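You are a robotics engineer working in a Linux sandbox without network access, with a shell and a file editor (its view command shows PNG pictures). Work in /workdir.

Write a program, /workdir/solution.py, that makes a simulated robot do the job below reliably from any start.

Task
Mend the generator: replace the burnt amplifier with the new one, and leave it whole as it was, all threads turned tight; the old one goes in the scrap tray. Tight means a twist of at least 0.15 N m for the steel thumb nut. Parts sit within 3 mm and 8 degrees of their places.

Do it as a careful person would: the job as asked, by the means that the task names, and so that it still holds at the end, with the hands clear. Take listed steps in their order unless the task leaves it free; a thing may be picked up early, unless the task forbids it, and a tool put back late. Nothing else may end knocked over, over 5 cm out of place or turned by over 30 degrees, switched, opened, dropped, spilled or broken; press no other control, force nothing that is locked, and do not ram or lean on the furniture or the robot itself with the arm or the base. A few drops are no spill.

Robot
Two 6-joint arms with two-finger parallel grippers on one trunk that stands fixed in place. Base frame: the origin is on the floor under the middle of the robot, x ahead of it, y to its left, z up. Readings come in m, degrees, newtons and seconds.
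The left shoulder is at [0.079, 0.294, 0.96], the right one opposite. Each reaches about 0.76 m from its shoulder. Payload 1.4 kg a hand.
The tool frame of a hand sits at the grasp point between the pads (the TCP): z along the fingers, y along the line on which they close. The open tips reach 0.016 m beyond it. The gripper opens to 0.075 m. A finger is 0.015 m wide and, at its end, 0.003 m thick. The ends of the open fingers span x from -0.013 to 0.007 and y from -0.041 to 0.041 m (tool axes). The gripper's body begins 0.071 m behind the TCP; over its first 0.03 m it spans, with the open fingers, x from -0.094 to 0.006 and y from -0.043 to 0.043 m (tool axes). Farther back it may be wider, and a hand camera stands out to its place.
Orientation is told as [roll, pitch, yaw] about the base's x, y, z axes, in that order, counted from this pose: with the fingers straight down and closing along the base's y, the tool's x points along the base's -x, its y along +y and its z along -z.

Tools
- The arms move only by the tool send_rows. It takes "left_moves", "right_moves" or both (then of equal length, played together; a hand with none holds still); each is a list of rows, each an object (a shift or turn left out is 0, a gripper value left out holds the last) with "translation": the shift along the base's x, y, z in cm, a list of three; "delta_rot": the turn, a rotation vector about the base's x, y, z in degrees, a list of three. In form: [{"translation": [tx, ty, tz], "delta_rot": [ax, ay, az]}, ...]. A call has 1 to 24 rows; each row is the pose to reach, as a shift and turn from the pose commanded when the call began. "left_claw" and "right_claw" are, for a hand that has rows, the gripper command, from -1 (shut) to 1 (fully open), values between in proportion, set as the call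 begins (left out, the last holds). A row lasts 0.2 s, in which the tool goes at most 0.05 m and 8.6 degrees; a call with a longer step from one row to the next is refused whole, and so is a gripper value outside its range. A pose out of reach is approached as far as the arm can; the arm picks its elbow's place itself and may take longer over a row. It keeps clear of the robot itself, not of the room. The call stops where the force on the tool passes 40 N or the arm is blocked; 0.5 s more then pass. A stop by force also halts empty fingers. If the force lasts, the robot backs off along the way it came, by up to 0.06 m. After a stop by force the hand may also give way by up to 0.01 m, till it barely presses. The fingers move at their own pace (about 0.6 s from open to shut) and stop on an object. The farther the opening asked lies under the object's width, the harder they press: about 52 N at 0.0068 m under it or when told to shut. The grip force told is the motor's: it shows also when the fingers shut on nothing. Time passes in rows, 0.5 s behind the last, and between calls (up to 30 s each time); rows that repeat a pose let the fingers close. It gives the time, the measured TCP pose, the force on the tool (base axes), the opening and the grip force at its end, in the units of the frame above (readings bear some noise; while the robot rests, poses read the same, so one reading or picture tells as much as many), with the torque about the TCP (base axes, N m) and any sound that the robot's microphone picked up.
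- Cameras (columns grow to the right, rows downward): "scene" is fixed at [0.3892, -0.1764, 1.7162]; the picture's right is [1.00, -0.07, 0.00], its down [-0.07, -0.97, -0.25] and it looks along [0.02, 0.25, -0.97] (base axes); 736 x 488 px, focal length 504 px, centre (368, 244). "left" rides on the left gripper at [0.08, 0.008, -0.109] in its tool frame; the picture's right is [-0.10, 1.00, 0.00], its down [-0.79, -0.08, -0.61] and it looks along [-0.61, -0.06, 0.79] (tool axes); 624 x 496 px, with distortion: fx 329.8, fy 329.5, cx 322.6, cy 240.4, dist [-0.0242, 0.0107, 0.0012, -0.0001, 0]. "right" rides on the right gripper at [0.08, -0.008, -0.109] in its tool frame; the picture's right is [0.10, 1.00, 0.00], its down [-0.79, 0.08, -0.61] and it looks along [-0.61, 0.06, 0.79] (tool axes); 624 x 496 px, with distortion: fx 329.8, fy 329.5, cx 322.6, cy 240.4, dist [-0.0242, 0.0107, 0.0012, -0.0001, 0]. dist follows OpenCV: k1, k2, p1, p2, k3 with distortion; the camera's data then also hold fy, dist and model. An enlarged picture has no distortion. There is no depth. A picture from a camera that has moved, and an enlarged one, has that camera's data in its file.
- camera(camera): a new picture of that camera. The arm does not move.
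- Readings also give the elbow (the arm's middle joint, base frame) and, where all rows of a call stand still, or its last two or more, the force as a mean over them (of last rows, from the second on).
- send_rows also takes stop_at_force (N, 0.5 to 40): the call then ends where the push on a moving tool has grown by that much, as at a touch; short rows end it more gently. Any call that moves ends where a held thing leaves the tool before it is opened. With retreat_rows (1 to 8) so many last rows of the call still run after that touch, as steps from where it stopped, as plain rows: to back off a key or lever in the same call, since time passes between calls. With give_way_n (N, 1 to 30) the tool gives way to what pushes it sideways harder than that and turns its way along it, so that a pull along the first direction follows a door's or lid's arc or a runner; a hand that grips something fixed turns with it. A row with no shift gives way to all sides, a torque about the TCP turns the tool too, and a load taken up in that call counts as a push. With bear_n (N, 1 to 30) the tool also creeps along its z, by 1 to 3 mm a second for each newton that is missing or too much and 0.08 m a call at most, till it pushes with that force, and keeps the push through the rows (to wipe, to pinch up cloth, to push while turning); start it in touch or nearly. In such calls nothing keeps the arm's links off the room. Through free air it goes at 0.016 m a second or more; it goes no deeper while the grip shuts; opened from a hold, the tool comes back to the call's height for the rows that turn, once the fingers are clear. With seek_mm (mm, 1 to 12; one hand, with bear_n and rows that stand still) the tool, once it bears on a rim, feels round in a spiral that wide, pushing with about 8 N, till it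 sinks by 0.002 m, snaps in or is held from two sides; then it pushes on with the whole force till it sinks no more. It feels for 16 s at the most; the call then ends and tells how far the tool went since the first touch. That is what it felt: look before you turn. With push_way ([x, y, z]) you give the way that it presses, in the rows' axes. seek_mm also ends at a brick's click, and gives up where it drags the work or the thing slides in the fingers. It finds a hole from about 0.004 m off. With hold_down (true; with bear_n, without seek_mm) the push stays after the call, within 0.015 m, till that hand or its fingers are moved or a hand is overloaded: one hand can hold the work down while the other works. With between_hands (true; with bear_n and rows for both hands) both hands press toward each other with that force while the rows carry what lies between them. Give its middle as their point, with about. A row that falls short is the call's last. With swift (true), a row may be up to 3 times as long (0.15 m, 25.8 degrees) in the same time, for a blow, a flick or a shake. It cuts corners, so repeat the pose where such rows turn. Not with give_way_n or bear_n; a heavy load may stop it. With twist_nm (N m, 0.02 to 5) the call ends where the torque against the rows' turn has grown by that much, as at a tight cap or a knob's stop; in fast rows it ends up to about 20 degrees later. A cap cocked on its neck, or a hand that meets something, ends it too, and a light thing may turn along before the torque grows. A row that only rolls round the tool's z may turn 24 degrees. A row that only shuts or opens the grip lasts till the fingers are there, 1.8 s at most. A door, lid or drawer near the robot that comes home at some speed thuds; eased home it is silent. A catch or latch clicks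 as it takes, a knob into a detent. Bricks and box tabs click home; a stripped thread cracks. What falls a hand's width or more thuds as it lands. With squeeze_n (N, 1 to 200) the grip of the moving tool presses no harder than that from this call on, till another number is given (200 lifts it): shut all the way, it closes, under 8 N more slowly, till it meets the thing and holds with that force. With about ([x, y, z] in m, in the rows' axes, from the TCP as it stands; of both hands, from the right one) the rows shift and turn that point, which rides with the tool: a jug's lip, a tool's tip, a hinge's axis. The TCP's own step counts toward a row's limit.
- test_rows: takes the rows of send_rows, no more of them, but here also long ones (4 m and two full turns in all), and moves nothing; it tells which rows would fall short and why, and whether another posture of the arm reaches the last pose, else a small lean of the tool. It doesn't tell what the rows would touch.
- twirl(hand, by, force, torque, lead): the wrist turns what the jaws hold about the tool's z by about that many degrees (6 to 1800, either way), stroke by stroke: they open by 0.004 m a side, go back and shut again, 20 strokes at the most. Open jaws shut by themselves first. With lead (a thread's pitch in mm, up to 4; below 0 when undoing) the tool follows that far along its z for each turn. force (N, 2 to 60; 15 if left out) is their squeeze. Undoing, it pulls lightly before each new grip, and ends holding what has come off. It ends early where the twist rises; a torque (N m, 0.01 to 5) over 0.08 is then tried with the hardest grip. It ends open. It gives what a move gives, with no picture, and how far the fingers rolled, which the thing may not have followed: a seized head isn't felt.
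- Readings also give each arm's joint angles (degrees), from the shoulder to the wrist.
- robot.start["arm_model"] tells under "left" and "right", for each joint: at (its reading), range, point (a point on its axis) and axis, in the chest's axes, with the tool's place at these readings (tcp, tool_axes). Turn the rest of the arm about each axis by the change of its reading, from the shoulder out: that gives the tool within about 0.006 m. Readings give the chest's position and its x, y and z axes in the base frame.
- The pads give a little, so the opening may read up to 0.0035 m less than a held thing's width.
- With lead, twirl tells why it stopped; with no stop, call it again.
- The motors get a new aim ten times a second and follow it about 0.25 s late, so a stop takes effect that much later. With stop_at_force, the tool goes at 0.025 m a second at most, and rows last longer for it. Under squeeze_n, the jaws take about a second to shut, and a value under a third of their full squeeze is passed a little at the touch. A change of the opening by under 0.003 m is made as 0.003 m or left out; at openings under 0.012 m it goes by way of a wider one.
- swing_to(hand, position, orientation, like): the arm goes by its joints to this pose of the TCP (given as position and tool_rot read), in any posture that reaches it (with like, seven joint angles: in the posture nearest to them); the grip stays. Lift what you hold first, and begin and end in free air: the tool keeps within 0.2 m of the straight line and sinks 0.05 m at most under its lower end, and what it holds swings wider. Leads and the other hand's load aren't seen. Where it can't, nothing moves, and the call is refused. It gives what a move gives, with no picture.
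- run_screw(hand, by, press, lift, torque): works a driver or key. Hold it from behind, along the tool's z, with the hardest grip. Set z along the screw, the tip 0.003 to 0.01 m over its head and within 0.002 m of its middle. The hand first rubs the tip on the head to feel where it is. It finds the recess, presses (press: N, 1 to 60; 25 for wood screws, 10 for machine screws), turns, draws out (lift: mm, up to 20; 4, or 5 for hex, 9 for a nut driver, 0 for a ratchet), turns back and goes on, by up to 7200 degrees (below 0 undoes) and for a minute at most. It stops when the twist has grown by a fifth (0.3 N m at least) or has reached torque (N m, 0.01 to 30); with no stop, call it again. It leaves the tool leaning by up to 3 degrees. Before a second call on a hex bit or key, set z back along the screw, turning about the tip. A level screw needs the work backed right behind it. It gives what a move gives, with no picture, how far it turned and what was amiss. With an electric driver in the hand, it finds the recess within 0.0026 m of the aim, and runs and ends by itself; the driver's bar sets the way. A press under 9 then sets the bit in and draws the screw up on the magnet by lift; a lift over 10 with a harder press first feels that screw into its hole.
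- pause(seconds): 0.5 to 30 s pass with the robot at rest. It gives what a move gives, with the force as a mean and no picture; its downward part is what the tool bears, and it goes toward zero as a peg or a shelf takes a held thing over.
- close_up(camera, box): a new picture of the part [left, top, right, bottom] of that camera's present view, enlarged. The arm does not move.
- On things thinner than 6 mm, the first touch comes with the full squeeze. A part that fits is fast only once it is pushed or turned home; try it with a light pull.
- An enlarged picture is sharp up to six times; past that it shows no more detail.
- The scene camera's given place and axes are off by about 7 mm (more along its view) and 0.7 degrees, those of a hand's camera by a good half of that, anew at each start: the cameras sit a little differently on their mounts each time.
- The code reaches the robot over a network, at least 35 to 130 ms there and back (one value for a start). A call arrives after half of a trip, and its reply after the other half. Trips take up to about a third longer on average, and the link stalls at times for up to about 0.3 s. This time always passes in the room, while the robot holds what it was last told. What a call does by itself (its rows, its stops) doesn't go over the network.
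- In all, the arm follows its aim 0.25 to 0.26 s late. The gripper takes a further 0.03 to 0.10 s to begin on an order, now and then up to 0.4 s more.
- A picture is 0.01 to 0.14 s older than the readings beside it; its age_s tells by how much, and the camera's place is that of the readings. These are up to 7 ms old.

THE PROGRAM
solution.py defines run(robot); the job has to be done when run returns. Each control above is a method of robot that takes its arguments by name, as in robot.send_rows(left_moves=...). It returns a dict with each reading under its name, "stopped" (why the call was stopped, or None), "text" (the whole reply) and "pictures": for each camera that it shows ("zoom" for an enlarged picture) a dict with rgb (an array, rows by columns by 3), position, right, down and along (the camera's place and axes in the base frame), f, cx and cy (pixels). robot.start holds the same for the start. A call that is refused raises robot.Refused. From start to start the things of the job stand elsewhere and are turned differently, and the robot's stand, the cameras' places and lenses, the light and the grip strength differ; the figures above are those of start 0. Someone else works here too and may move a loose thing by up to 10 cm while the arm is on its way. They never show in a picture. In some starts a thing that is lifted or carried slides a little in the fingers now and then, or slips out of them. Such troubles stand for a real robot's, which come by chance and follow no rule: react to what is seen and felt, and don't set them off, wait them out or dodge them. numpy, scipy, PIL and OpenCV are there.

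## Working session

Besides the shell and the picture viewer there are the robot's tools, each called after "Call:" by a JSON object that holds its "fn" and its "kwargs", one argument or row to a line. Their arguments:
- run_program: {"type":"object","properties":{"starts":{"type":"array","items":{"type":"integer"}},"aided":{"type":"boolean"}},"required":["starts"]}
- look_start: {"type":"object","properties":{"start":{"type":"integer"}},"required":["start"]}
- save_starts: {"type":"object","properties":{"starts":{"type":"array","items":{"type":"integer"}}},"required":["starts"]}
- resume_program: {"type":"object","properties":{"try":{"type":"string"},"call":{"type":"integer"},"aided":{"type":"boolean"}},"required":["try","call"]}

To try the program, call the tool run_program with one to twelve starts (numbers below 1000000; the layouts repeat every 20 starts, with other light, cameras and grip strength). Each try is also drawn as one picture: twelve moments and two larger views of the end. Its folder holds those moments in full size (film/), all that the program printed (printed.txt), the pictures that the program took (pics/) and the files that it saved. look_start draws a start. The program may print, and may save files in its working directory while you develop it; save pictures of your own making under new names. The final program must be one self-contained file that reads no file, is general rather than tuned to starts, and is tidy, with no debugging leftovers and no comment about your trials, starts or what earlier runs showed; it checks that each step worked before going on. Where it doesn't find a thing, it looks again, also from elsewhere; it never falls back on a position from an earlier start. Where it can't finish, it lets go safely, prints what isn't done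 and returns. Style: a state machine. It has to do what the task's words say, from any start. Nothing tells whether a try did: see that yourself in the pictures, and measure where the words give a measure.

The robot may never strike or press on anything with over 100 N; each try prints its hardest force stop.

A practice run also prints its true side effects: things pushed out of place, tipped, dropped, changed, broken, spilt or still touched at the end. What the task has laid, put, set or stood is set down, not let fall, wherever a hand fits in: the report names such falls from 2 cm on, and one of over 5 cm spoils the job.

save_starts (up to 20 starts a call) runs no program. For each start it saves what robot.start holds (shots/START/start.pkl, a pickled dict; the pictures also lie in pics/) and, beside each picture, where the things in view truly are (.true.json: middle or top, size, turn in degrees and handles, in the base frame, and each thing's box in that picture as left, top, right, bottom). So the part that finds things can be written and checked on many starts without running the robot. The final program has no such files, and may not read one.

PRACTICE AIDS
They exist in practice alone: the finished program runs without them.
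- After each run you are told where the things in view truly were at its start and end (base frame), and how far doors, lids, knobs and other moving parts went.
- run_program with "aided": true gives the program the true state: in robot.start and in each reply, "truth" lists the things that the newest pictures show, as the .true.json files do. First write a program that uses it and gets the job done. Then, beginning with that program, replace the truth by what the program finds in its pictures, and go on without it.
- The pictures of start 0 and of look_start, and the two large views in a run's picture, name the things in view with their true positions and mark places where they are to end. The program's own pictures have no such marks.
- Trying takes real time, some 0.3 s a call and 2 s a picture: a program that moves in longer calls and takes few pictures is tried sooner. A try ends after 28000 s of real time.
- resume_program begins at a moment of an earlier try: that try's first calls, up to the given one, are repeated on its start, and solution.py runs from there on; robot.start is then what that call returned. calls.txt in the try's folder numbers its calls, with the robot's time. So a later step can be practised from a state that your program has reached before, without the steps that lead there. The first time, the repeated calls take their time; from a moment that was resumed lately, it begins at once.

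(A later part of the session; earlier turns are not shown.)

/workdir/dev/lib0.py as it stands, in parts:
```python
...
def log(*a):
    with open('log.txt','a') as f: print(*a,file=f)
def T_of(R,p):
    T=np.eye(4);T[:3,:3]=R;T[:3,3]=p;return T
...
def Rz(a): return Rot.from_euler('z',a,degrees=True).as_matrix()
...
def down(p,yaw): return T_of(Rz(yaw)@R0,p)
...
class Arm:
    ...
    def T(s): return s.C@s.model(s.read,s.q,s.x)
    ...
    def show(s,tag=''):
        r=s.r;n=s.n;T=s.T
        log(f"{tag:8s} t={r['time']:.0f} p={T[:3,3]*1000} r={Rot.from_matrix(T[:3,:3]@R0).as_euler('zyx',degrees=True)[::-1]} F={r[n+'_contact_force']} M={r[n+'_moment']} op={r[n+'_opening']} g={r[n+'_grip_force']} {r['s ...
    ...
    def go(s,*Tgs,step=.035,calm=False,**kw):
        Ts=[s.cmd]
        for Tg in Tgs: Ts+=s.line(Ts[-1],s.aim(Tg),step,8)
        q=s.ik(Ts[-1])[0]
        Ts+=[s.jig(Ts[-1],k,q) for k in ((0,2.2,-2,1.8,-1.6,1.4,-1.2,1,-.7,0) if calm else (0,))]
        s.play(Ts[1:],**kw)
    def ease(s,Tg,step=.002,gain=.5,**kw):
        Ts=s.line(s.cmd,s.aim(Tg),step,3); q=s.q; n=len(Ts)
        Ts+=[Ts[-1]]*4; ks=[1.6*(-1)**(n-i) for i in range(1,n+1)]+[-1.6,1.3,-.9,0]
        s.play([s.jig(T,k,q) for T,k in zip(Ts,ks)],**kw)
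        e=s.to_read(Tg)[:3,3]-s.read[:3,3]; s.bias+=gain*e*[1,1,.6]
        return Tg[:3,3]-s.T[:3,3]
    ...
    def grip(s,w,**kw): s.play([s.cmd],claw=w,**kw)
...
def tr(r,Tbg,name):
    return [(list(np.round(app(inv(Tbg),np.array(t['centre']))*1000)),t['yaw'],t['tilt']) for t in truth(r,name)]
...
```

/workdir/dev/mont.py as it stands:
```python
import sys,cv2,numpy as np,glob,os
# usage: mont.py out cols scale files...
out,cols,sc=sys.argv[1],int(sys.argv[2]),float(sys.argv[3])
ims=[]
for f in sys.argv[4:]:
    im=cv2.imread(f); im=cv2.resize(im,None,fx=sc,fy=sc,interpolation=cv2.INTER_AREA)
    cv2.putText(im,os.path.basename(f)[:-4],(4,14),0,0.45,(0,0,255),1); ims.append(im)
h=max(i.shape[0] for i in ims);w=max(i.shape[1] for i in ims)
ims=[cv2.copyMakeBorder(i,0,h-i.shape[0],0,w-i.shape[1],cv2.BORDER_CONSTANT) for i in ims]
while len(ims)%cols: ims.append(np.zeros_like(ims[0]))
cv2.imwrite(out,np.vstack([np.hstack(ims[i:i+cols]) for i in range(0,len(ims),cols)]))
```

```bash
cd /workdir && ls && ls dev runs && wc -l dev/lib0.py dev/e9.py && cat dev/lib0.py
```

```text
dev
pics
runs
shots
solution.py
start0
view
dev:
base.py
c1.py
c2.py
c3.py
c4.py
c5.py
cal1.pkl
cal2.pkl
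e1.py
e2.py
e3.py
e4.py
e5.py
e6.py
e7.py
e8.py
e9.py
f1.py
f2.py
f3.py
lib0.py
mont.py
vis.py

runs:
002_start13
003_start0
004_start0
004_start15
004_start18
005_start5
006_start5
007_start3
007_start5
008_start5
008_start7
009_start5
010_start1
010_start14
010_start4
010_start9
011_start15
  240 dev/lib0.py
   37 dev/e9.py
  277 total
import numpy as np, cv2, pickle
from scipy.spatial.transform import Rotation as Rot
np.set_printoptions(precision=2,suppress=True,linewidth=200)
def log(*a):
    with open('log.txt','a') as f: print(*a,file=f)
def T_of(R,p):
    T=np.eye(4);T[:3,:3]=R;T[:3,3]=p;return T
def inv(T):
    return T_of(T[:3,:3].T,-T[:3,:3].T@T[:3,3])
def app(T,P): return P@T[:3,:3].T+T[:3,3]
def Rz(a): return Rot.from_euler('z',a,degrees=True).as_matrix()
def se3(x): return T_of(Rot.from_rotvec(x[3:]).as_matrix(),x[:3])
class Pic:
    def __init__(s,d):
        s.rgb=np.asarray(d['rgb']); s.f=d['f']; s.fy=d.get('fy',d['f']); s.cx=d['cx']; s.cy=d['cy']
        s.dist=np.array(d.get('dist',np.zeros(5)),float)
        U,_,Vt=np.linalg.svd(np.column_stack([d['right'],d['down'],d['along']]))
        s.T=T_of(U@Vt,d['position']); s.h,s.w=s.rgb.shape[:2]
        s.img=cv2.GaussianBlur(s.rgb.astype(np.float32),(0,0),0.7)
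    def px(s,P):
        z=np.maximum(P[...,2],1e-3);x=P[...,0]/z;y=P[...,1]/z;r2=np.minimum(x*x+y*y,2.5)
        k1,k2,p1,p2,k3=s.dist; k=1+r2*(k1+r2*(k2+r2*k3))
        xd=x*k+2*p1*x*y+p2*(r2+2*x*x); yd=y*k+p1*(r2+2*y*y)+2*p2*x*y
        return np.stack([s.f*xd+s.cx-0.5,s.fy*yd+s.cy-0.5],-1)
    def ray(s,uv):
        K=np.array([[s.f,0,s.cx-0.5],[0,s.fy,s.cy-0.5],[0,0,1]])
        n=cv2.undistortPoints(np.array(uv,float).reshape(-1,1,2),K,s.dist).reshape(-1,2)
        return np.c_[n,np.ones(len(n))]
def circle(c,r,n=32):
    a=np.arange(n)*2*np.pi/n; N=np.c_[np.cos(a),np.sin(a),0*a]
    return np.array(c)+r*N,N
def segment(a,b,N,n):
    t=(np.arange(n)+.5)/n
    return np.array(a)+t[:,None]*(np.array(b)-a),np.tile(N,(n,1)).astype(float)
def edges(pic,Tco,P,N,W,reach,Tn=None):
    """P,N model points and outward normals; W: colour weights (inside higher), or zeros for any"""
    Pc=app(Tco,P); uv=pic.px(Pc)
    if Tn is None: Tn=np.cross([0,0,1.],N)
    t=pic.px(app(Tco,P+1e-4*Tn))-uv; t/=np.linalg.norm(t,axis=1)[:,None]+1e-12
    n=np.c_[t[:,1],-t[:,0]]
    o=pic.px(app(Tco,P+1e-4*N))-uv
    n*=np.sign((n*o).sum(1))[:,None]
    s=np.arange(-reach-2,reach+2.01,0.5)
    prof=0
    for k in (-1.5,0,1.5):
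        g=(uv[:,None]+s[None,:,None]*n[:,None]+k*t[:,None]).astype(np.float32)
        prof=prof+cv2.remap(pic.img,g[...,0],g[...,1],cv2.INTER_LINEAR,borderMode=cv2.BORDER_REPLICATE)/3
    d=prof[:,:-4]-prof[:,4:]; s=s[2:-2]
    signed=np.abs(W).sum(1)>0
    g=np.where(signed[:,None],(d*W[:,None]).sum(2),np.linalg.norm(d,axis=2)/1.7)
    peak=np.zeros(g.shape,bool); peak[:,1:-1]=(g[:,1:-1]>=g[:,:-2])&(g[:,1:-1]>g[:,2:])
    sc=np.where(peak,g*np.exp(-0.5*(s/reach)**2),0)
    i=np.clip(sc.argmax(1),2,len(s)-3); j=np.arange(len(P))
    a,b,c=g[j,i-2],g[j,i],g[j,i+2]
    off=s[i]+np.clip(0.5*(a-c)/np.minimum(a-2*b+c,-1e-6),-1,1)
    ok=(sc.max(1)>4)&(uv[:,0]>3)&(uv[:,0]<pic.w-4)&(uv[:,1]>3)&(uv[:,1]<pic.h-4)&(Pc[:,2]>0.02)
    return uv+off[:,None]*n,n,ok,b
def fit(pic,Tco,model,reaches,prior=(0.02,0.2),mask=None):
    T0=Tco.copy(); x=np.zeros(6)
    Lam=np.diag(1/np.array([prior[0]]*3+[prior[1]]*3 if len(prior)==2 else prior)**2)
    for reach in reaches:
        P,N,W,tag,*Tn=model(inv(Tco)[:3,3])
        q,n,ok,st=edges(pic,Tco,P,N,W,reach,*Tn)
        if mask is not None:
            qi=np.clip(np.round(q).astype(int),0,[pic.w-1,pic.h-1]); ok&=~mask[qi[:,1],qi[:,0]]
        for it in range(4):
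            res=lambda x:((pic.px(app(T0@se3(x),P))-q)*n).sum(1)
            r=res(x); J=np.column_stack([(res(x+1e-6*e)-r)/1e-6 for e in np.eye(6)])
            c=max(0.6,reach/(2+it))
            w=ok/(1+(r/c)**2)**2
            H=J.T@(J*w[:,None])+Lam
            x=x-np.linalg.solve(H,J.T@(w*r)+Lam@x)
        Tco=T0@se3(x)
    return Tco,dict(P=P,N=N,q=q,n=n,ok=ok,r=res(x),tag=tag,H=H)
def draw(pic,Tco,info,sc=2):
    im=cv2.resize(pic.rgb[...,::-1],None,fx=sc,fy=sc,interpolation=cv2.INTER_CUBIC)
    uv=pic.px(app(Tco,info['P']))
    for u,ok,r in zip(uv,info['ok'],info['r']):
        if abs(u).max()<5000: cv2.circle(im,tuple(np.round(((u+.5)*sc-.5)*16).astype(int)),20,(0,255,0) if ok and abs(r)<1 else (0,0,255),-1,cv2.LINE_AA,4)
    return im
R0=np.diag([-1.,1.,-1.]); UP=np.array([0,0,1.]); IDX=[0,1,3,4,5,6]
def rpy2R(rpy): return Rot.from_euler('xyz',rpy,degrees=True).as_matrix()@R0
def rv(R): return Rot.from_matrix(R).as_rotvec(degrees=True)
def about(p,a,ang):
    R=cv2.Rodrigues(a*ang)[0]; return T_of(R,p-R@p)
def down(p,yaw): return T_of(Rz(yaw)@R0,p)
TEAL=np.array([-1,.6,.4]);YEL=np.array([.5,.5,-1.]);ANY=np.zeros(3);DARK=-np.ones(3)/3
def fmodel(w):
    P=[];N=[];D=[]
    for s in (-1,1):
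        v=lambda x,y,z:np.array([x,s*(w*500+y),z])/1000
        A=v(5.57,0,16);B=v(-5.45,0,16);C=v(-24.38,0,-7.4);O1=v(6.23,2.54,16);O2=v(7.2,6.86,-12.5);O3=v(7.2,24.04,-53.4)
        for a,b,n,k,m in ((A,B,(0,-s,0),10,.12),(B,C,(0,-s,0),16,.08),(O1,O2,(0,s,0),20,.1),(O2,O3,(0,s,0),16,.15),(A,O1,(0,0,1),4,.3)):
            t=np.linspace(m,1-m,k)[:,None]; P.append(a+t*(b-a)); N.append(np.tile(n,(k,1))); D.append(np.tile((b-a)/np.linalg.norm(b-a),(k,1)))
    P=np.vstack(P)
    return P,np.vstack(N).astype(float),np.tile(DARK,(len(P),1)),None,np.vstack(D)
def gmodel(eye,parts):
    out=[]
    for N,h,L in (((1,0,0),.075,.048),((-1,0,0),.075,.048),((0,1,0),.052,.071),((0,-1,0),.052,.071)):
        N=np.array(N,float);t=np.cross([0,0,1],N)
        z=.0372 if eye@N>h else .039
        out.append((*segment(N*h-t*L+[0,0,z],N*h+t*L+[0,0,z],N,int(L*500)),TEAL,'edge'))
    for s in(-1,1):
        if ('knob',s) in parts: out.append((*circle((s*.03,-.028,.0563),.0081,24),YEL,'knob'))
        if ('nut',s) in parts:
            out.append((*circle((s*.058,.028,.053),.0123,32),ANY,'nut'))
            out.append((*circle((s*.058,.028,.053),.00255,12),DARK,'hole'))
    return np.vstack([o[0] for o in out]),np.vstack([o[1] for o in out]),np.vstack([np.tile(o[2],(len(o[0]),1)) for o in out]),np.concatenate([[o[3]]*len(o[0]) for o in out])
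def ginit(pic,Tco):
    im=pic.img; Y=(im[...,0]>1.9*im[...,2])&(im[...,1]>1.5*im[...,2])&(im[...,1]>0.68*im[...,0])&(im[...,0]>50)
    n,lab,st,cen=cv2.connectedComponentsWithStats(Y.astype(np.uint8))
    K=app(Tco,np.array([[-.03,-.028,.056],[.03,-.028,.056]])); uv=pic.px(K)
    c=cen[1:][st[1:,4]>60]
    if not len(c): return Tco
    d=np.linalg.norm(uv[:,None]-c[None],axis=2); i,j=np.unravel_index(d.argmin(),d.shape)
    a=K[i]/np.linalg.norm(K[i]); b=pic.ray(c[j])[0]; b/=np.linalg.norm(b)
    return T_of(Rot.from_rotvec(np.cross(a,b)).as_matrix(),0)@Tco
U6=np.array([.001]*3+[np.pi/180]*3)
class Arm:
    def __init__(s,robot,name,Tbg):
        s.robot=robot; s.n=name; s.r=robot.start; s.Tbg=Tbg
        m=robot.start['arm_model'][name] if 'arm_model' in robot.start else pickle.load(open('/workdir/shots/0/start.pkl','rb'))['arm_model'][name]
        c=np.array([0,0,.96])
        s.pt=np.array(m['point'])[IDX]+c; s.ax=np.array(m['axis'])[IDX]; s.ax/=np.linalg.norm(s.ax,axis=1)[:,None]
        s.q0=np.array(m['at'])[IDX]; s.lim=np.array(m['range'])[IDX]
        U,_,V=np.linalg.svd(np.array(m['tool_axes']).T); s.T0=T_of(U@V,np.array(m['tcp'])+c)
        s.x=np.zeros(18); s.obs=[]; s.C=np.eye(4); s.Tct=None; s.cmd=s.read; s.bias=np.zeros(3); s.band=np.array([.28,.8,-.4,.45,.42,.5])
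    @property
    def read(s): return T_of(rpy2R(s.r[s.n+'_tool_rot']),s.r[s.n+'_position'])
    @property
    def q(s): return np.array(s.r[s.n+'_joint angles'])[IDX]
    @property
    def op(s): return s.r[s.n+'_opening']
    def fk(s,q):
        T=np.eye(4);P=[];A=[]
        for p,a,d in zip(s.pt,s.ax,np.radians(q-s.q0)):
            P.append(app(T,p));A.append(T[:3,:3]@a); T=T@about(p,a,d)
        return T@s.T0,np.array(P),np.array(A)
    def ik(s,T,q=None):
        q=np.array(s.q if q is None else q,float)
        for _ in range(60):
            F,P,A=s.fk(q); e=np.r_[T[:3,3]-F[:3,3],.2*np.radians(rv(T[:3,:3]@F[:3,:3].T))]
            if np.linalg.norm(e)<1e-5: break
            J=np.vstack([np.cross(A,F[:3,3]-P).T,.2*A.T]); d=np.degrees(np.linalg.solve(J.T@J+1e-6*np.eye(6),J.T@e))
            q=q+d*min(1,20/abs(d).max()); q[2]=max(q[2],15)
        return q,np.linalg.norm(e)
    def model(s,Tr,q,x):
        _,P,A=s.fk(q);E=np.eye(4)
        for p,a,d in zip(P,A,np.radians(x[:6])): E=E@about(p,a,d)
        return se3(x[6:12]*U6)@inv(s.Tbg)@E@Tr@se3(x[12:]*U6)
    @property
    def T(s): return s.C@s.model(s.read,s.q,s.x)
    def to_read(s,Tg):
        Tr=s.read;q=s.q
        for _ in range(4):
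            Tr=Tr@inv(s.C@s.model(Tr,q,s.x))@Tg; q,_=s.ik(Tr,q)
        return Tr
    def learn(s,Tm,Tr):
        s.obs.append((Tr,s.q,Tm)); sig=np.r_[1,1,1,3,2,2,12,12,12,.6,.6,1.5,2,1,3,.3,.3,.3]
        def res(x):
            o=[]
            for Tr,q,Tm in s.obs:
                Tp=s.model(Tr,q,x); o.append(np.r_[(Tp[:3,3]-Tm[:3,3])*1000,rv(Tp[:3,:3]@Tm[:3,:3].T)*4])
            return np.r_[np.ravel(o),x/sig]
        for _ in range(2):
            r=res(s.x);J=np.column_stack([(res(s.x+1e-3*e)-r)/1e-3 for e in np.eye(18)]); s.x=s.x-np.linalg.lstsq(J,r,rcond=None)[0]
        s.C=Tm@inv(s.model(s.read,s.q,s.x))
    def look(s,parts,first=False,tag=''):
        pic=Pic(s.robot.camera(camera=s.n)['pictures'][s.n]); s.pic=pic
        if s.Tct is None:
            s.Tct,inf=fit(pic,inv(pic.T)@s.read,lambda e:fmodel(s.op),[20,14,10,6,4,3,2],prior=(.01,.004))
        T0=s.T; Tco=s.Tct@inv(T0)
        if first: Tco=ginit(pic,Tco)
        Tco,inf=fit(pic,Tco,lambda e:gmodel(e,parts),[14,10,6,4,3,2] if first else [8,5,3,2],prior=(.02,.2) if first else (.003,.02))
        Tm=inv(Tco)@s.Tct; good=inf['ok']&(abs(inf['r'])<1)
        s.learn(Tm,s.read)
        log('look',tag,good.sum(),'surprise',(Tm[:3,3]-T0[:3,3])*1000,rv(Tm[:3,:3]@T0[:3,:3].T),'at',Tm[:3,3]*1000,rv(Tm[:3,:3]@R0))
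        return Tm
    def show(s,tag=''):
        r=s.r;n=s.n;T=s.T
        log(f"{tag:8s} t={r['time']:.0f} p={T[:3,3]*1000} r={Rot.from_matrix(T[:3,:3]@R0).as_euler('zyx',degrees=True)[::-1]} F={r[n+'_contact_force']} M={r[n+'_moment']} op={r[n+'_opening']} g={r[n+'_grip_force']} {r['stopped'] or ''}", *[l for l in r['text'].split('\n') if not l.startswith(('left_','right_','time','chest','left joints','right joints'))])
    def play(s,Ts,claw=None,**kw):
        for i in range(0,len(Ts),24):
            c=s.cmd; part=Ts[i:i+24]
            a={s.n+'_moves':[{'translation':((T[:3,3]-c[:3,3])*100).tolist(),'delta_rot':rv(T[:3,:3]@c[:3,:3].T).tolist()} for T in part]}
            if claw is not None and i==0: a[s.n+'_claw']=float(np.clip(claw/.0375-1,-1,1))
            s.r=s.robot.send_rows(**a,**kw); s.cmd=part[-1]
            if s.r['stopped']: log('STOPPED',s.r['stopped']); s.cmd=s.read; return
    def jig(s,T,k,q):
        F,P,A=s.fk(q); b=s.band*k
        return T_of(Rot.from_rotvec(A.T@b,degrees=True).as_matrix()@T[:3,:3],T[:3,3]+np.cross(A,F[:3,3]-P).T@np.radians(b))
    def aim(s,Tg):
        return T_of(np.eye(3),s.bias)@s.to_read(Tg)
    def line(s,A,B,step,rstep):
        d=B[:3,3]-A[:3,3]; w=rv(B[:3,:3]@A[:3,:3].T); n=max(1,int(np.ceil(max(np.linalg.norm(d)/step,np.linalg.norm(w)/rstep))))
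        return [T_of(Rot.from_rotvec(w*k/n,degrees=True).as_matrix()@A[:3,:3],A[:3,3]+d*k/n) for k in range(1,n+1)]
    def go(s,*Tgs,step=.035,calm=False,**kw):
        Ts=[s.cmd]
        for Tg in Tgs: Ts+=s.line(Ts[-1],s.aim(Tg),step,8)
        q=s.ik(Ts[-1])[0]
        Ts+=[s.jig(Ts[-1],k,q) for k in ((0,2.2,-2,1.8,-1.6,1.4,-1.2,1,-.7,0) if calm else (0,))]
        s.play(Ts[1:],**kw)
    def ease(s,Tg,step=.002,gain=.5,**kw):
        Ts=s.line(s.cmd,s.aim(Tg),step,3); q=s.q; n=len(Ts)
        Ts+=[Ts[-1]]*4; ks=[1.6*(-1)**(n-i) for i in range(1,n+1)]+[-1.6,1.3,-.9,0]
        s.play([s.jig(T,k,q) for T,k in zip(Ts,ks)],**kw)
        e=s.to_read(Tg)[:3,3]-s.read[:3,3]; s.bias+=gain*e*[1,1,.6]
        return Tg[:3,3]-s.T[:3,3]
    def settle(s,Tg,n=4,tol=.001):
        for i in range(n):
            e=s.ease(Tg)
            if np.linalg.norm(e*[1,1,.6])<tol: break
        log('  settle',i,e*1000,'bias',s.bias*1000)
    def grip(s,w,**kw): s.play([s.cmd],claw=w,**kw)
    def roll(s,Tg,by,step=12,rise=0):
        n=int(np.ceil(abs(by)/step)); A=s.aim(Tg); B=s.aim(T_of(Rz(by)@Tg[:3,:3],Tg[:3,3]+UP*rise))
        Ts=[];q=s.q
        for k in range(1,n+1):
            T=T_of(Rz(by*k/n)@Tg[:3,:3],Tg[:3,3]+UP*rise*k/n); Tr=Ts[-1] if Ts else A
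            for _ in range(2): q=s.ik(Tr,q)[0]; Tr=Tr@inv(s.C@s.model(Tr,q,s.x))@T
            Ts.append(Tr)
        s.play([T_of(np.eye(3),s.bias)@T for T in Ts],swift=step>8)
        return T
def truth(r,name): return [t for t in r['truth'] if t['name']==name and 'centre' in t]
def tr(r,Tbg,name):
    return [(list(np.round(app(inv(Tbg),np.array(t['centre']))*1000)),t['yaw'],t['tilt']) for t in truth(r,name)]
ALLP={('knob',-1),('knob',1),('nut',-1),('nut',1)}
def setup(robot):
    c=truth(robot.start,'generator case')[0]['centre']; Tbg=T_of(Rz(-45),[c[0],c[1],.746])
    L=Arm(robot,'left',Tbg);R=Arm(robot,'right',Tbg)
    R.play(R.line(R.cmd,T_of(np.eye(3),[-.03,-.17,0])@R.cmd,.04,8))
    L.go(down([0.02,0,.15],0)); L.look(ALLP,True)
    for yaw,p in ((50,[0,0,.12]),(-50,[0,0,.12])):
        L.go(down(p,yaw)); L.look(ALLP)
    return L,R,Tbg
def szoom(robot,P,half):
    p=robot.start['pictures']['scene']
    d=np.array(P)-p['position']; z=d@p['along']
    u=p['cx']+p['f']*(d@p['right'])/z; v=p['cy']+p['f']*(d@p['down'])/z; h=p['f']*half/z
    return robot.close_up(camera='scene',box=[int(u-1.5*h),int(v-h),int(u+1.5*h),int(v+h)])
```

```bash
cd /workdir && cat dev/e9.py && ls runs/011_start15 runs/011_start15/pics | head -80
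```

```text
def grab(L,K,yaw,parts,op):
    L.go(down(K+[0,0,.06],yaw),down(K+[0,0,.022],yaw),claw=op,calm=True); L.look(parts)
    L.settle(down(K+[0,0,.022],yaw),2); L.settle(down(K,yaw),3)
def lay(L,p,yaw,op):
    L.go(down([p[0],p[1],.11],yaw),down(p+np.array([0,0,.015]),yaw),calm=True)
    L.ease(down(p+np.array([0,0,-.003]),yaw),gain=0); L.show('lay')
    L.grip(op); L.go(down([p[0],p[1],.11],yaw))
def run(robot):
    L,R,Tbg=setup(robot); parts=set(ALLP)
    for s in (-1,1):
        K=np.array([.03*s,-.028,.059])
        grab(L,K,20,parts,.036)
        L.grip(0); L.go(down(K+[0,0,.05],20),step=.006); L.show('pull'); parts.discard(('knob',s))
        lay(L,[-.12-.05*(s>0),-.08,.019],20,.036)
    for s in (-1,1):
        K=np.array([.058*s,.028,.058]); y0=-80
        L.go(down(K+[0,0,.06],20))
        grab(L,K,y0,parts,.042); T=down(K,y0)
        for i in range(14):
            L.grip(0,squeeze_n=30); L.show('shut')
            if i==0:
                for k in range(4): T=L.roll(T,3); L.show('crack')
                T=L.roll(T,168)
            else: T=L.roll(T,180)
            L.show('turn')
            r=robot.camera(camera='left'); log(tr(r,Tbg,'steel thumb nut'),tr(r,Tbg,'generator case'))
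            L.go(T_of(np.eye(3),[0,0,.014])@T,step=.007); L.show('pull')
            if L.T[2,3]>K[2]+.008: break
            L.go(T); L.grip(.042); T=L.roll(T,-180,step=18); L.ease(T); L.show('back')
        parts.discard(('nut',s))
        L.go(down(K+[0,0,.05],y0+180),down(K+[0,0,.05],20)); L.look(parts)
        szoom(robot,Tbg[:3,3]+[0,0,.04],.08)
        lay(L,[-.12-.05*(s>0),-.03,.019],20,.04)
    K=np.array([0,.013,.058])
    grab(L,K,0,parts,.068); L.grip(0,squeeze_n=200); L.show('cover')
    L.go(down(K+[0,0,.05],0),step=.005); L.show('lift'); r=robot.camera(camera='left'); log(tr(r,Tbg,'generator cover'))
    szoom(robot,Tbg[:3,3]+[0,0,.04],.08)
runs/011_start15:
calls.txt
film
film.png
log.txt
pics
printed.txt
solution.py

runs/011_start15/pics:
000_left.json
000_left.png
000_right.json
000_right.png
000_scene.json
000_scene.png
003_left.json
003_left.png
006_left.json
006_left.png
008_left.json
008_left.png
011_left.json
011_left.png
028_left.json
028_left.png
047_left.json
047_left.png
059_left.json
059_left.png
069_left.json
069_left.png
079_left.json
079_left.png
088_left.json
088_left.png
098_left.json
098_left.png
107_left.json
107_left.png
117_left.json
117_left.png
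126_left.json
126_left.png
135_left.json
135_left.png
144_left.json
144_left.png
154_left.json
154_left.png
163_left.json
163_left.png
172_left.json
172_left.png
181_left.json
181_left.png
190_left.json
190_left.png
191_zoom.json
191_zoom.png
200_left.json
200_left.png
211_left.json
211_left.png
219_left.json
219_left.png
229_left.json
229_left.png
238_left.json
238_left.png
247_left.json
247_left.png
255_left.json
255_left.png
264_left.json
264_left.png
272_left.json
272_left.png
281_left.json
281_left.png
```

```bash
cd /workdir && ls runs/011_start15/pics | tail -12; tail -5 runs/011_start15/calls.txt | cut -c1-200; grep -n "grip\|claw" runs/011_start15/calls.txt | head -3 | cut -c1-300
```

```text
324_left.json
324_left.png
332_left.json
332_left.png
333_zoom.json
333_zoom.png
340_left.json
340_left.png
348_left.json
348_left.png
349_zoom.json
349_zoom.png
303 521.7 s send_rows
304 523.2 s send_rows
305 526.0 s send_rows
306 526.0 s camera
307 526.1 s close_up
```

View /workdir/start0/pics/000_scene.png

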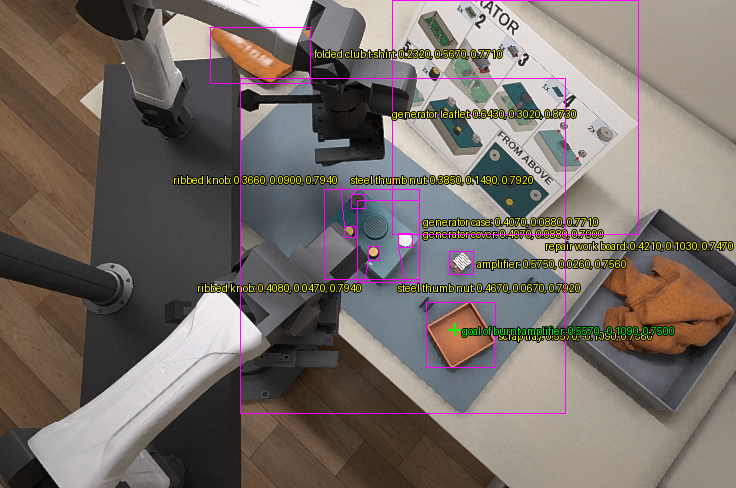

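View /workdir/runs/011_start15/pics/349_zoom.png

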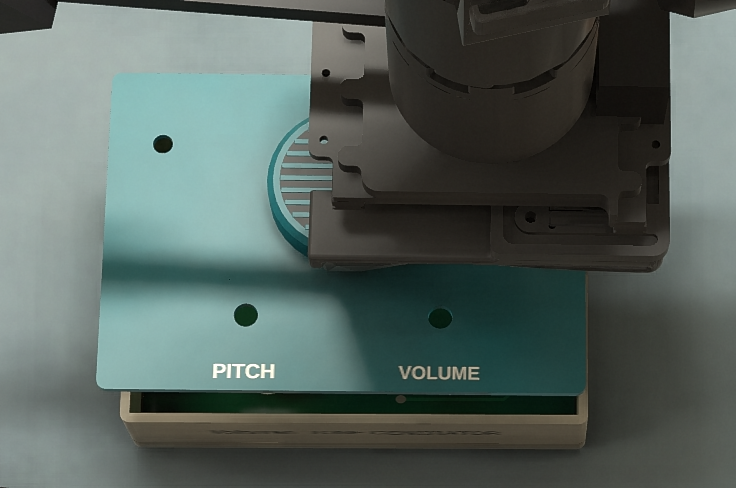

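View /workdir/runs/011_start15/pics/348_left.png

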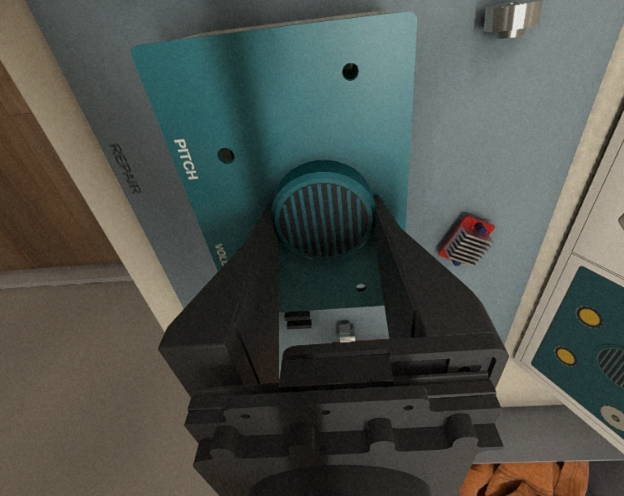

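```bash
cd /workdir && cat > dev/e10.py <<'EOF'
def run(robot):
    Tbg=T_of(Rz(-45),[0.407,0.088,.746])
    L=Arm(robot,'left',Tbg); log(L.T)
    K=L.T[:3,3].copy(); Rr=L.T[:3,:3].copy()
    P=np.array([-.21,.03,K[2]+.02])
    L.go(T_of(Rr,K+[0,0,.02]),T_of(Rr,P),calm=True); L.show('over')
    r=robot.camera(camera='left'); log(tr(r,Tbg,'generator cover'),tr(r,Tbg,'steel thumb nut'),tr(r,Tbg,'ribbed knob'))
    r=robot.camera(camera='scene'); log(tr(r,Tbg,'generator cover'),tr(r,Tbg,'steel thumb nut'),tr(r,Tbg,'ribbed knob'))
    for dz in (.06,.07,.075,.08,.085,.09,.095):
        L.ease(T_of(Rr,P-[0,0,dz]),step=.005,gain=0); L.show('down')
        if L.T[2,3]>P[2]-dz+.005: break
    r=robot.camera(camera='left'); log(tr(r,Tbg,'generator cover'))
    L.grip(.07); L.go(T_of(Rr,P+[0,0,.03]))
    out=[]
    for yaw,p in ((0,[0.02,0,.15]),(50,[0,0,.12]),(-50,[0,0,.12]),(90,[0,0,.10]),(0,[0,0.016,.08]),(-90,[0,0,.10])):
        L.go(down(p,yaw)); r=robot.camera(camera='left'); out.append((L.r,r))
    L.go(down([-.2,0,.2],0))
    r=robot.camera(camera='scene'); p=r['pictures']['scene']
    d=Tbg[:3,3]+[0,0,.03]-p['position']; z=d@p['along']
    u=p['cx']+p['f']*(d@p['right'])/z; v=p['cy']+p['f']*(d@p['down'])/z; h=p['f']*.07/z
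    r=robot.close_up(camera='scene',box=[int(u-1.5*h),int(v-h),int(u+1.5*h),int(v+h)]); out.append((L.r,r))
    log(r['truth'])
    pickle.dump(out,open('cal.pkl','wb'))
EOF
cat dev/lib0.py dev/e10.py > solution.py
```

```text
(no output)
```

Call:
{"fn": "resume_program", "kwargs": {
  "try": "011_start15",
  "call": 305,
  "aided": true
}}

```text
start 15: the program ran to its end; ended at 558 s after 22 calls; force stops 1, the hardest at 40 N; side effects: none; picture: runs/012_start15/film.png
truly, at the start (base frame, m): generator cover middle [0.407, 0.088, 0.79], turned -45.0 degrees; amplifier middle [0.543, 0.113, 0.756], turned 109.0 degrees; steel thumb nut middle [0.385, 0.149, 0.792], turned -45.0 degrees; steel thumb nut middle [0.467, 0.067, 0.792], turned -45.0 degrees; ribbed knob middle [0.366, 0.09, 0.794], turned -45.0 degrees; ribbed knob middle [0.408, 0.047, 0.794], turned -45.0 degrees; scrap tray top [0.615, -0.064, 0.75], turned 135.0 degrees; generator case middle [0.407, 0.088, 0.771], turned -45.0 degrees; repair work board middle [0.421, 0.103, 0.747], turned -45.0 degrees; scrap tray middle [0.615, -0.064, 0.758], turned -45.0 degrees; generator leaflet middle [0.652, 0.261, 0.873], turned -46.0 degrees; folded club t-shirt middle [0.232, 0.567, 0.771], turned -44.0 degrees; folded club t-shirt middle [0.235, 0.576, 0.75], turned -46.0 degrees
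truly, at the end (base frame, m): generator cover middle [0.276, 0.25, 0.754], turned -45.0 degrees; amplifier middle [0.543, 0.113, 0.756], turned 109.0 degrees; steel thumb nut middle [0.475, 0.255, 0.759], turned 49.0 degrees; steel thumb nut middle [0.551, -0.034, 0.759], turned -46.0 degrees; ribbed knob middle [0.269, 0.114, 0.754], turned -45.0 degrees; ribbed knob middle [0.231, 0.152, 0.754], turned -45.0 degrees; burnt amplifier middle [0.418, 0.1, 0.769], turned -45.0 degrees; scrap tray top [0.615, -0.064, 0.75], turned 135.0 degrees; generator case middle [0.407, 0.089, 0.771], turned -45.0 degrees; repair work board middle [0.421, 0.102, 0.747], turned -45.0 degrees; folded club t-shirt middle [0.232, 0.567, 0.771], turned -44.0 degrees; generator leaflet middle [0.652, 0.261, 0.873], turned -46.0 degrees; folded club t-shirt middle [0.235, 0.576, 0.75], turned -46.0 degrees; scrap tray middle [0.615, -0.064, 0.758], turned -45.0 degrees
```

```bash
cd /workdir; cut -c1-260 runs/012_start15/log.txt | head -30; ls runs/012_start15/pics | grep png | tail -12
```

```text
[[-1.   -0.04 -0.01 -0.  ]
 [-0.04  1.   -0.05  0.01]
 [ 0.01 -0.05 -1.    0.1 ]
 [ 0.    0.    0.    1.  ]]
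over     t=530 p=[-206.48   31.82  127.3 ] r=[-2.07 -0.78  2.17] F=[-0.1, -1.3, -1.2] M=[-0.02, -0.04, 0.03] op=0.0468 g=53.1  stops so far: 1, the hardest at 40 N
[([np.float64(-206.0), np.float64(21.0), np.float64(115.0)], -45.0, 0)] [([np.float64(-70.0), np.float64(166.0), np.float64(13.0)], 49.0, 90), ([np.float64(188.0), np.float64(16.0), np.float64(13.0)], -46.0, 90)] [([np.float64(-116.0), np.float64(-79.0), np.fl
[([np.float64(-206.0), np.float64(21.0), np.float64(115.0)], -45.0, 0)] [([np.float64(-70.0), np.float64(166.0), np.float64(13.0)], 49.0, 90), ([np.float64(188.0), np.float64(16.0), np.float64(13.0)], -46.0, 90)] [([np.float64(-116.0), np.float64(-79.0), np.fl
down     t=534 p=[-207.75   32.24   68.7 ] r=[-1.97 -0.78  2.17] F=[0.4, -0.3, -1.0] M=[0.04, 0.03, -0.04] op=0.0468 g=53.0  stops so far: 1, the hardest at 40 N
[([np.float64(-207.0), np.float64(22.0), np.float64(57.0)], -45.0, 0)]
[{'name': 'generator cover', 'centre': [0.276, 0.25, 0.754], 'size': [0.15, 0.104, 0.017], 'yaw': -45.0, 'tilt': 0, 'foot_top_z': [0.746, 0.763]}, {'name': 'amplifier', 'centre': [0.543, 0.113, 0.756], 'size': [0.04, 0.026, 0.021], 'yaw': 109.0, 'tilt': 0, 'fo
350_left.png
351_scene.png
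353_left.png
357_left.png
359_left.png
361_left.png
363_left.png
365_left.png
367_left.png
370_scene.png
371_zoom.png
```

View /workdir/runs/012_start15/pics/371_zoom.png

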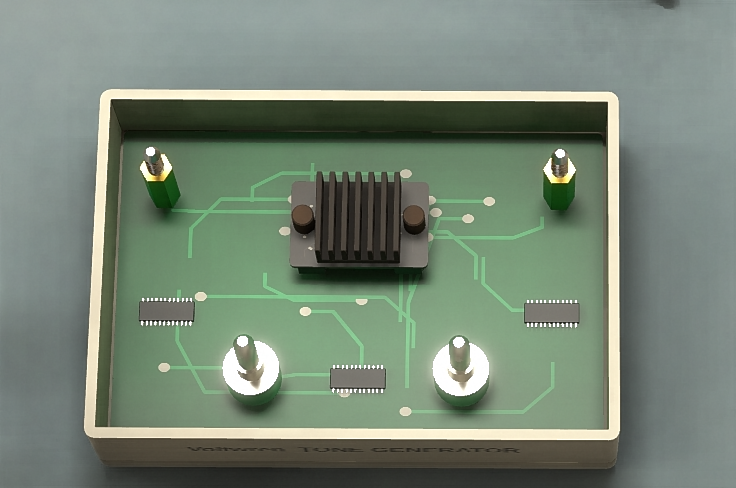

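```bash
cd /workdir && P=runs/012_start15/pics; python3 dev/mont.py view/m.png 3 1 $P/357_left.png $P/359_left.png $P/361_left.png $P/363_left.png $P/365_left.png $P/367_left.png
```

```text
(no output)
```

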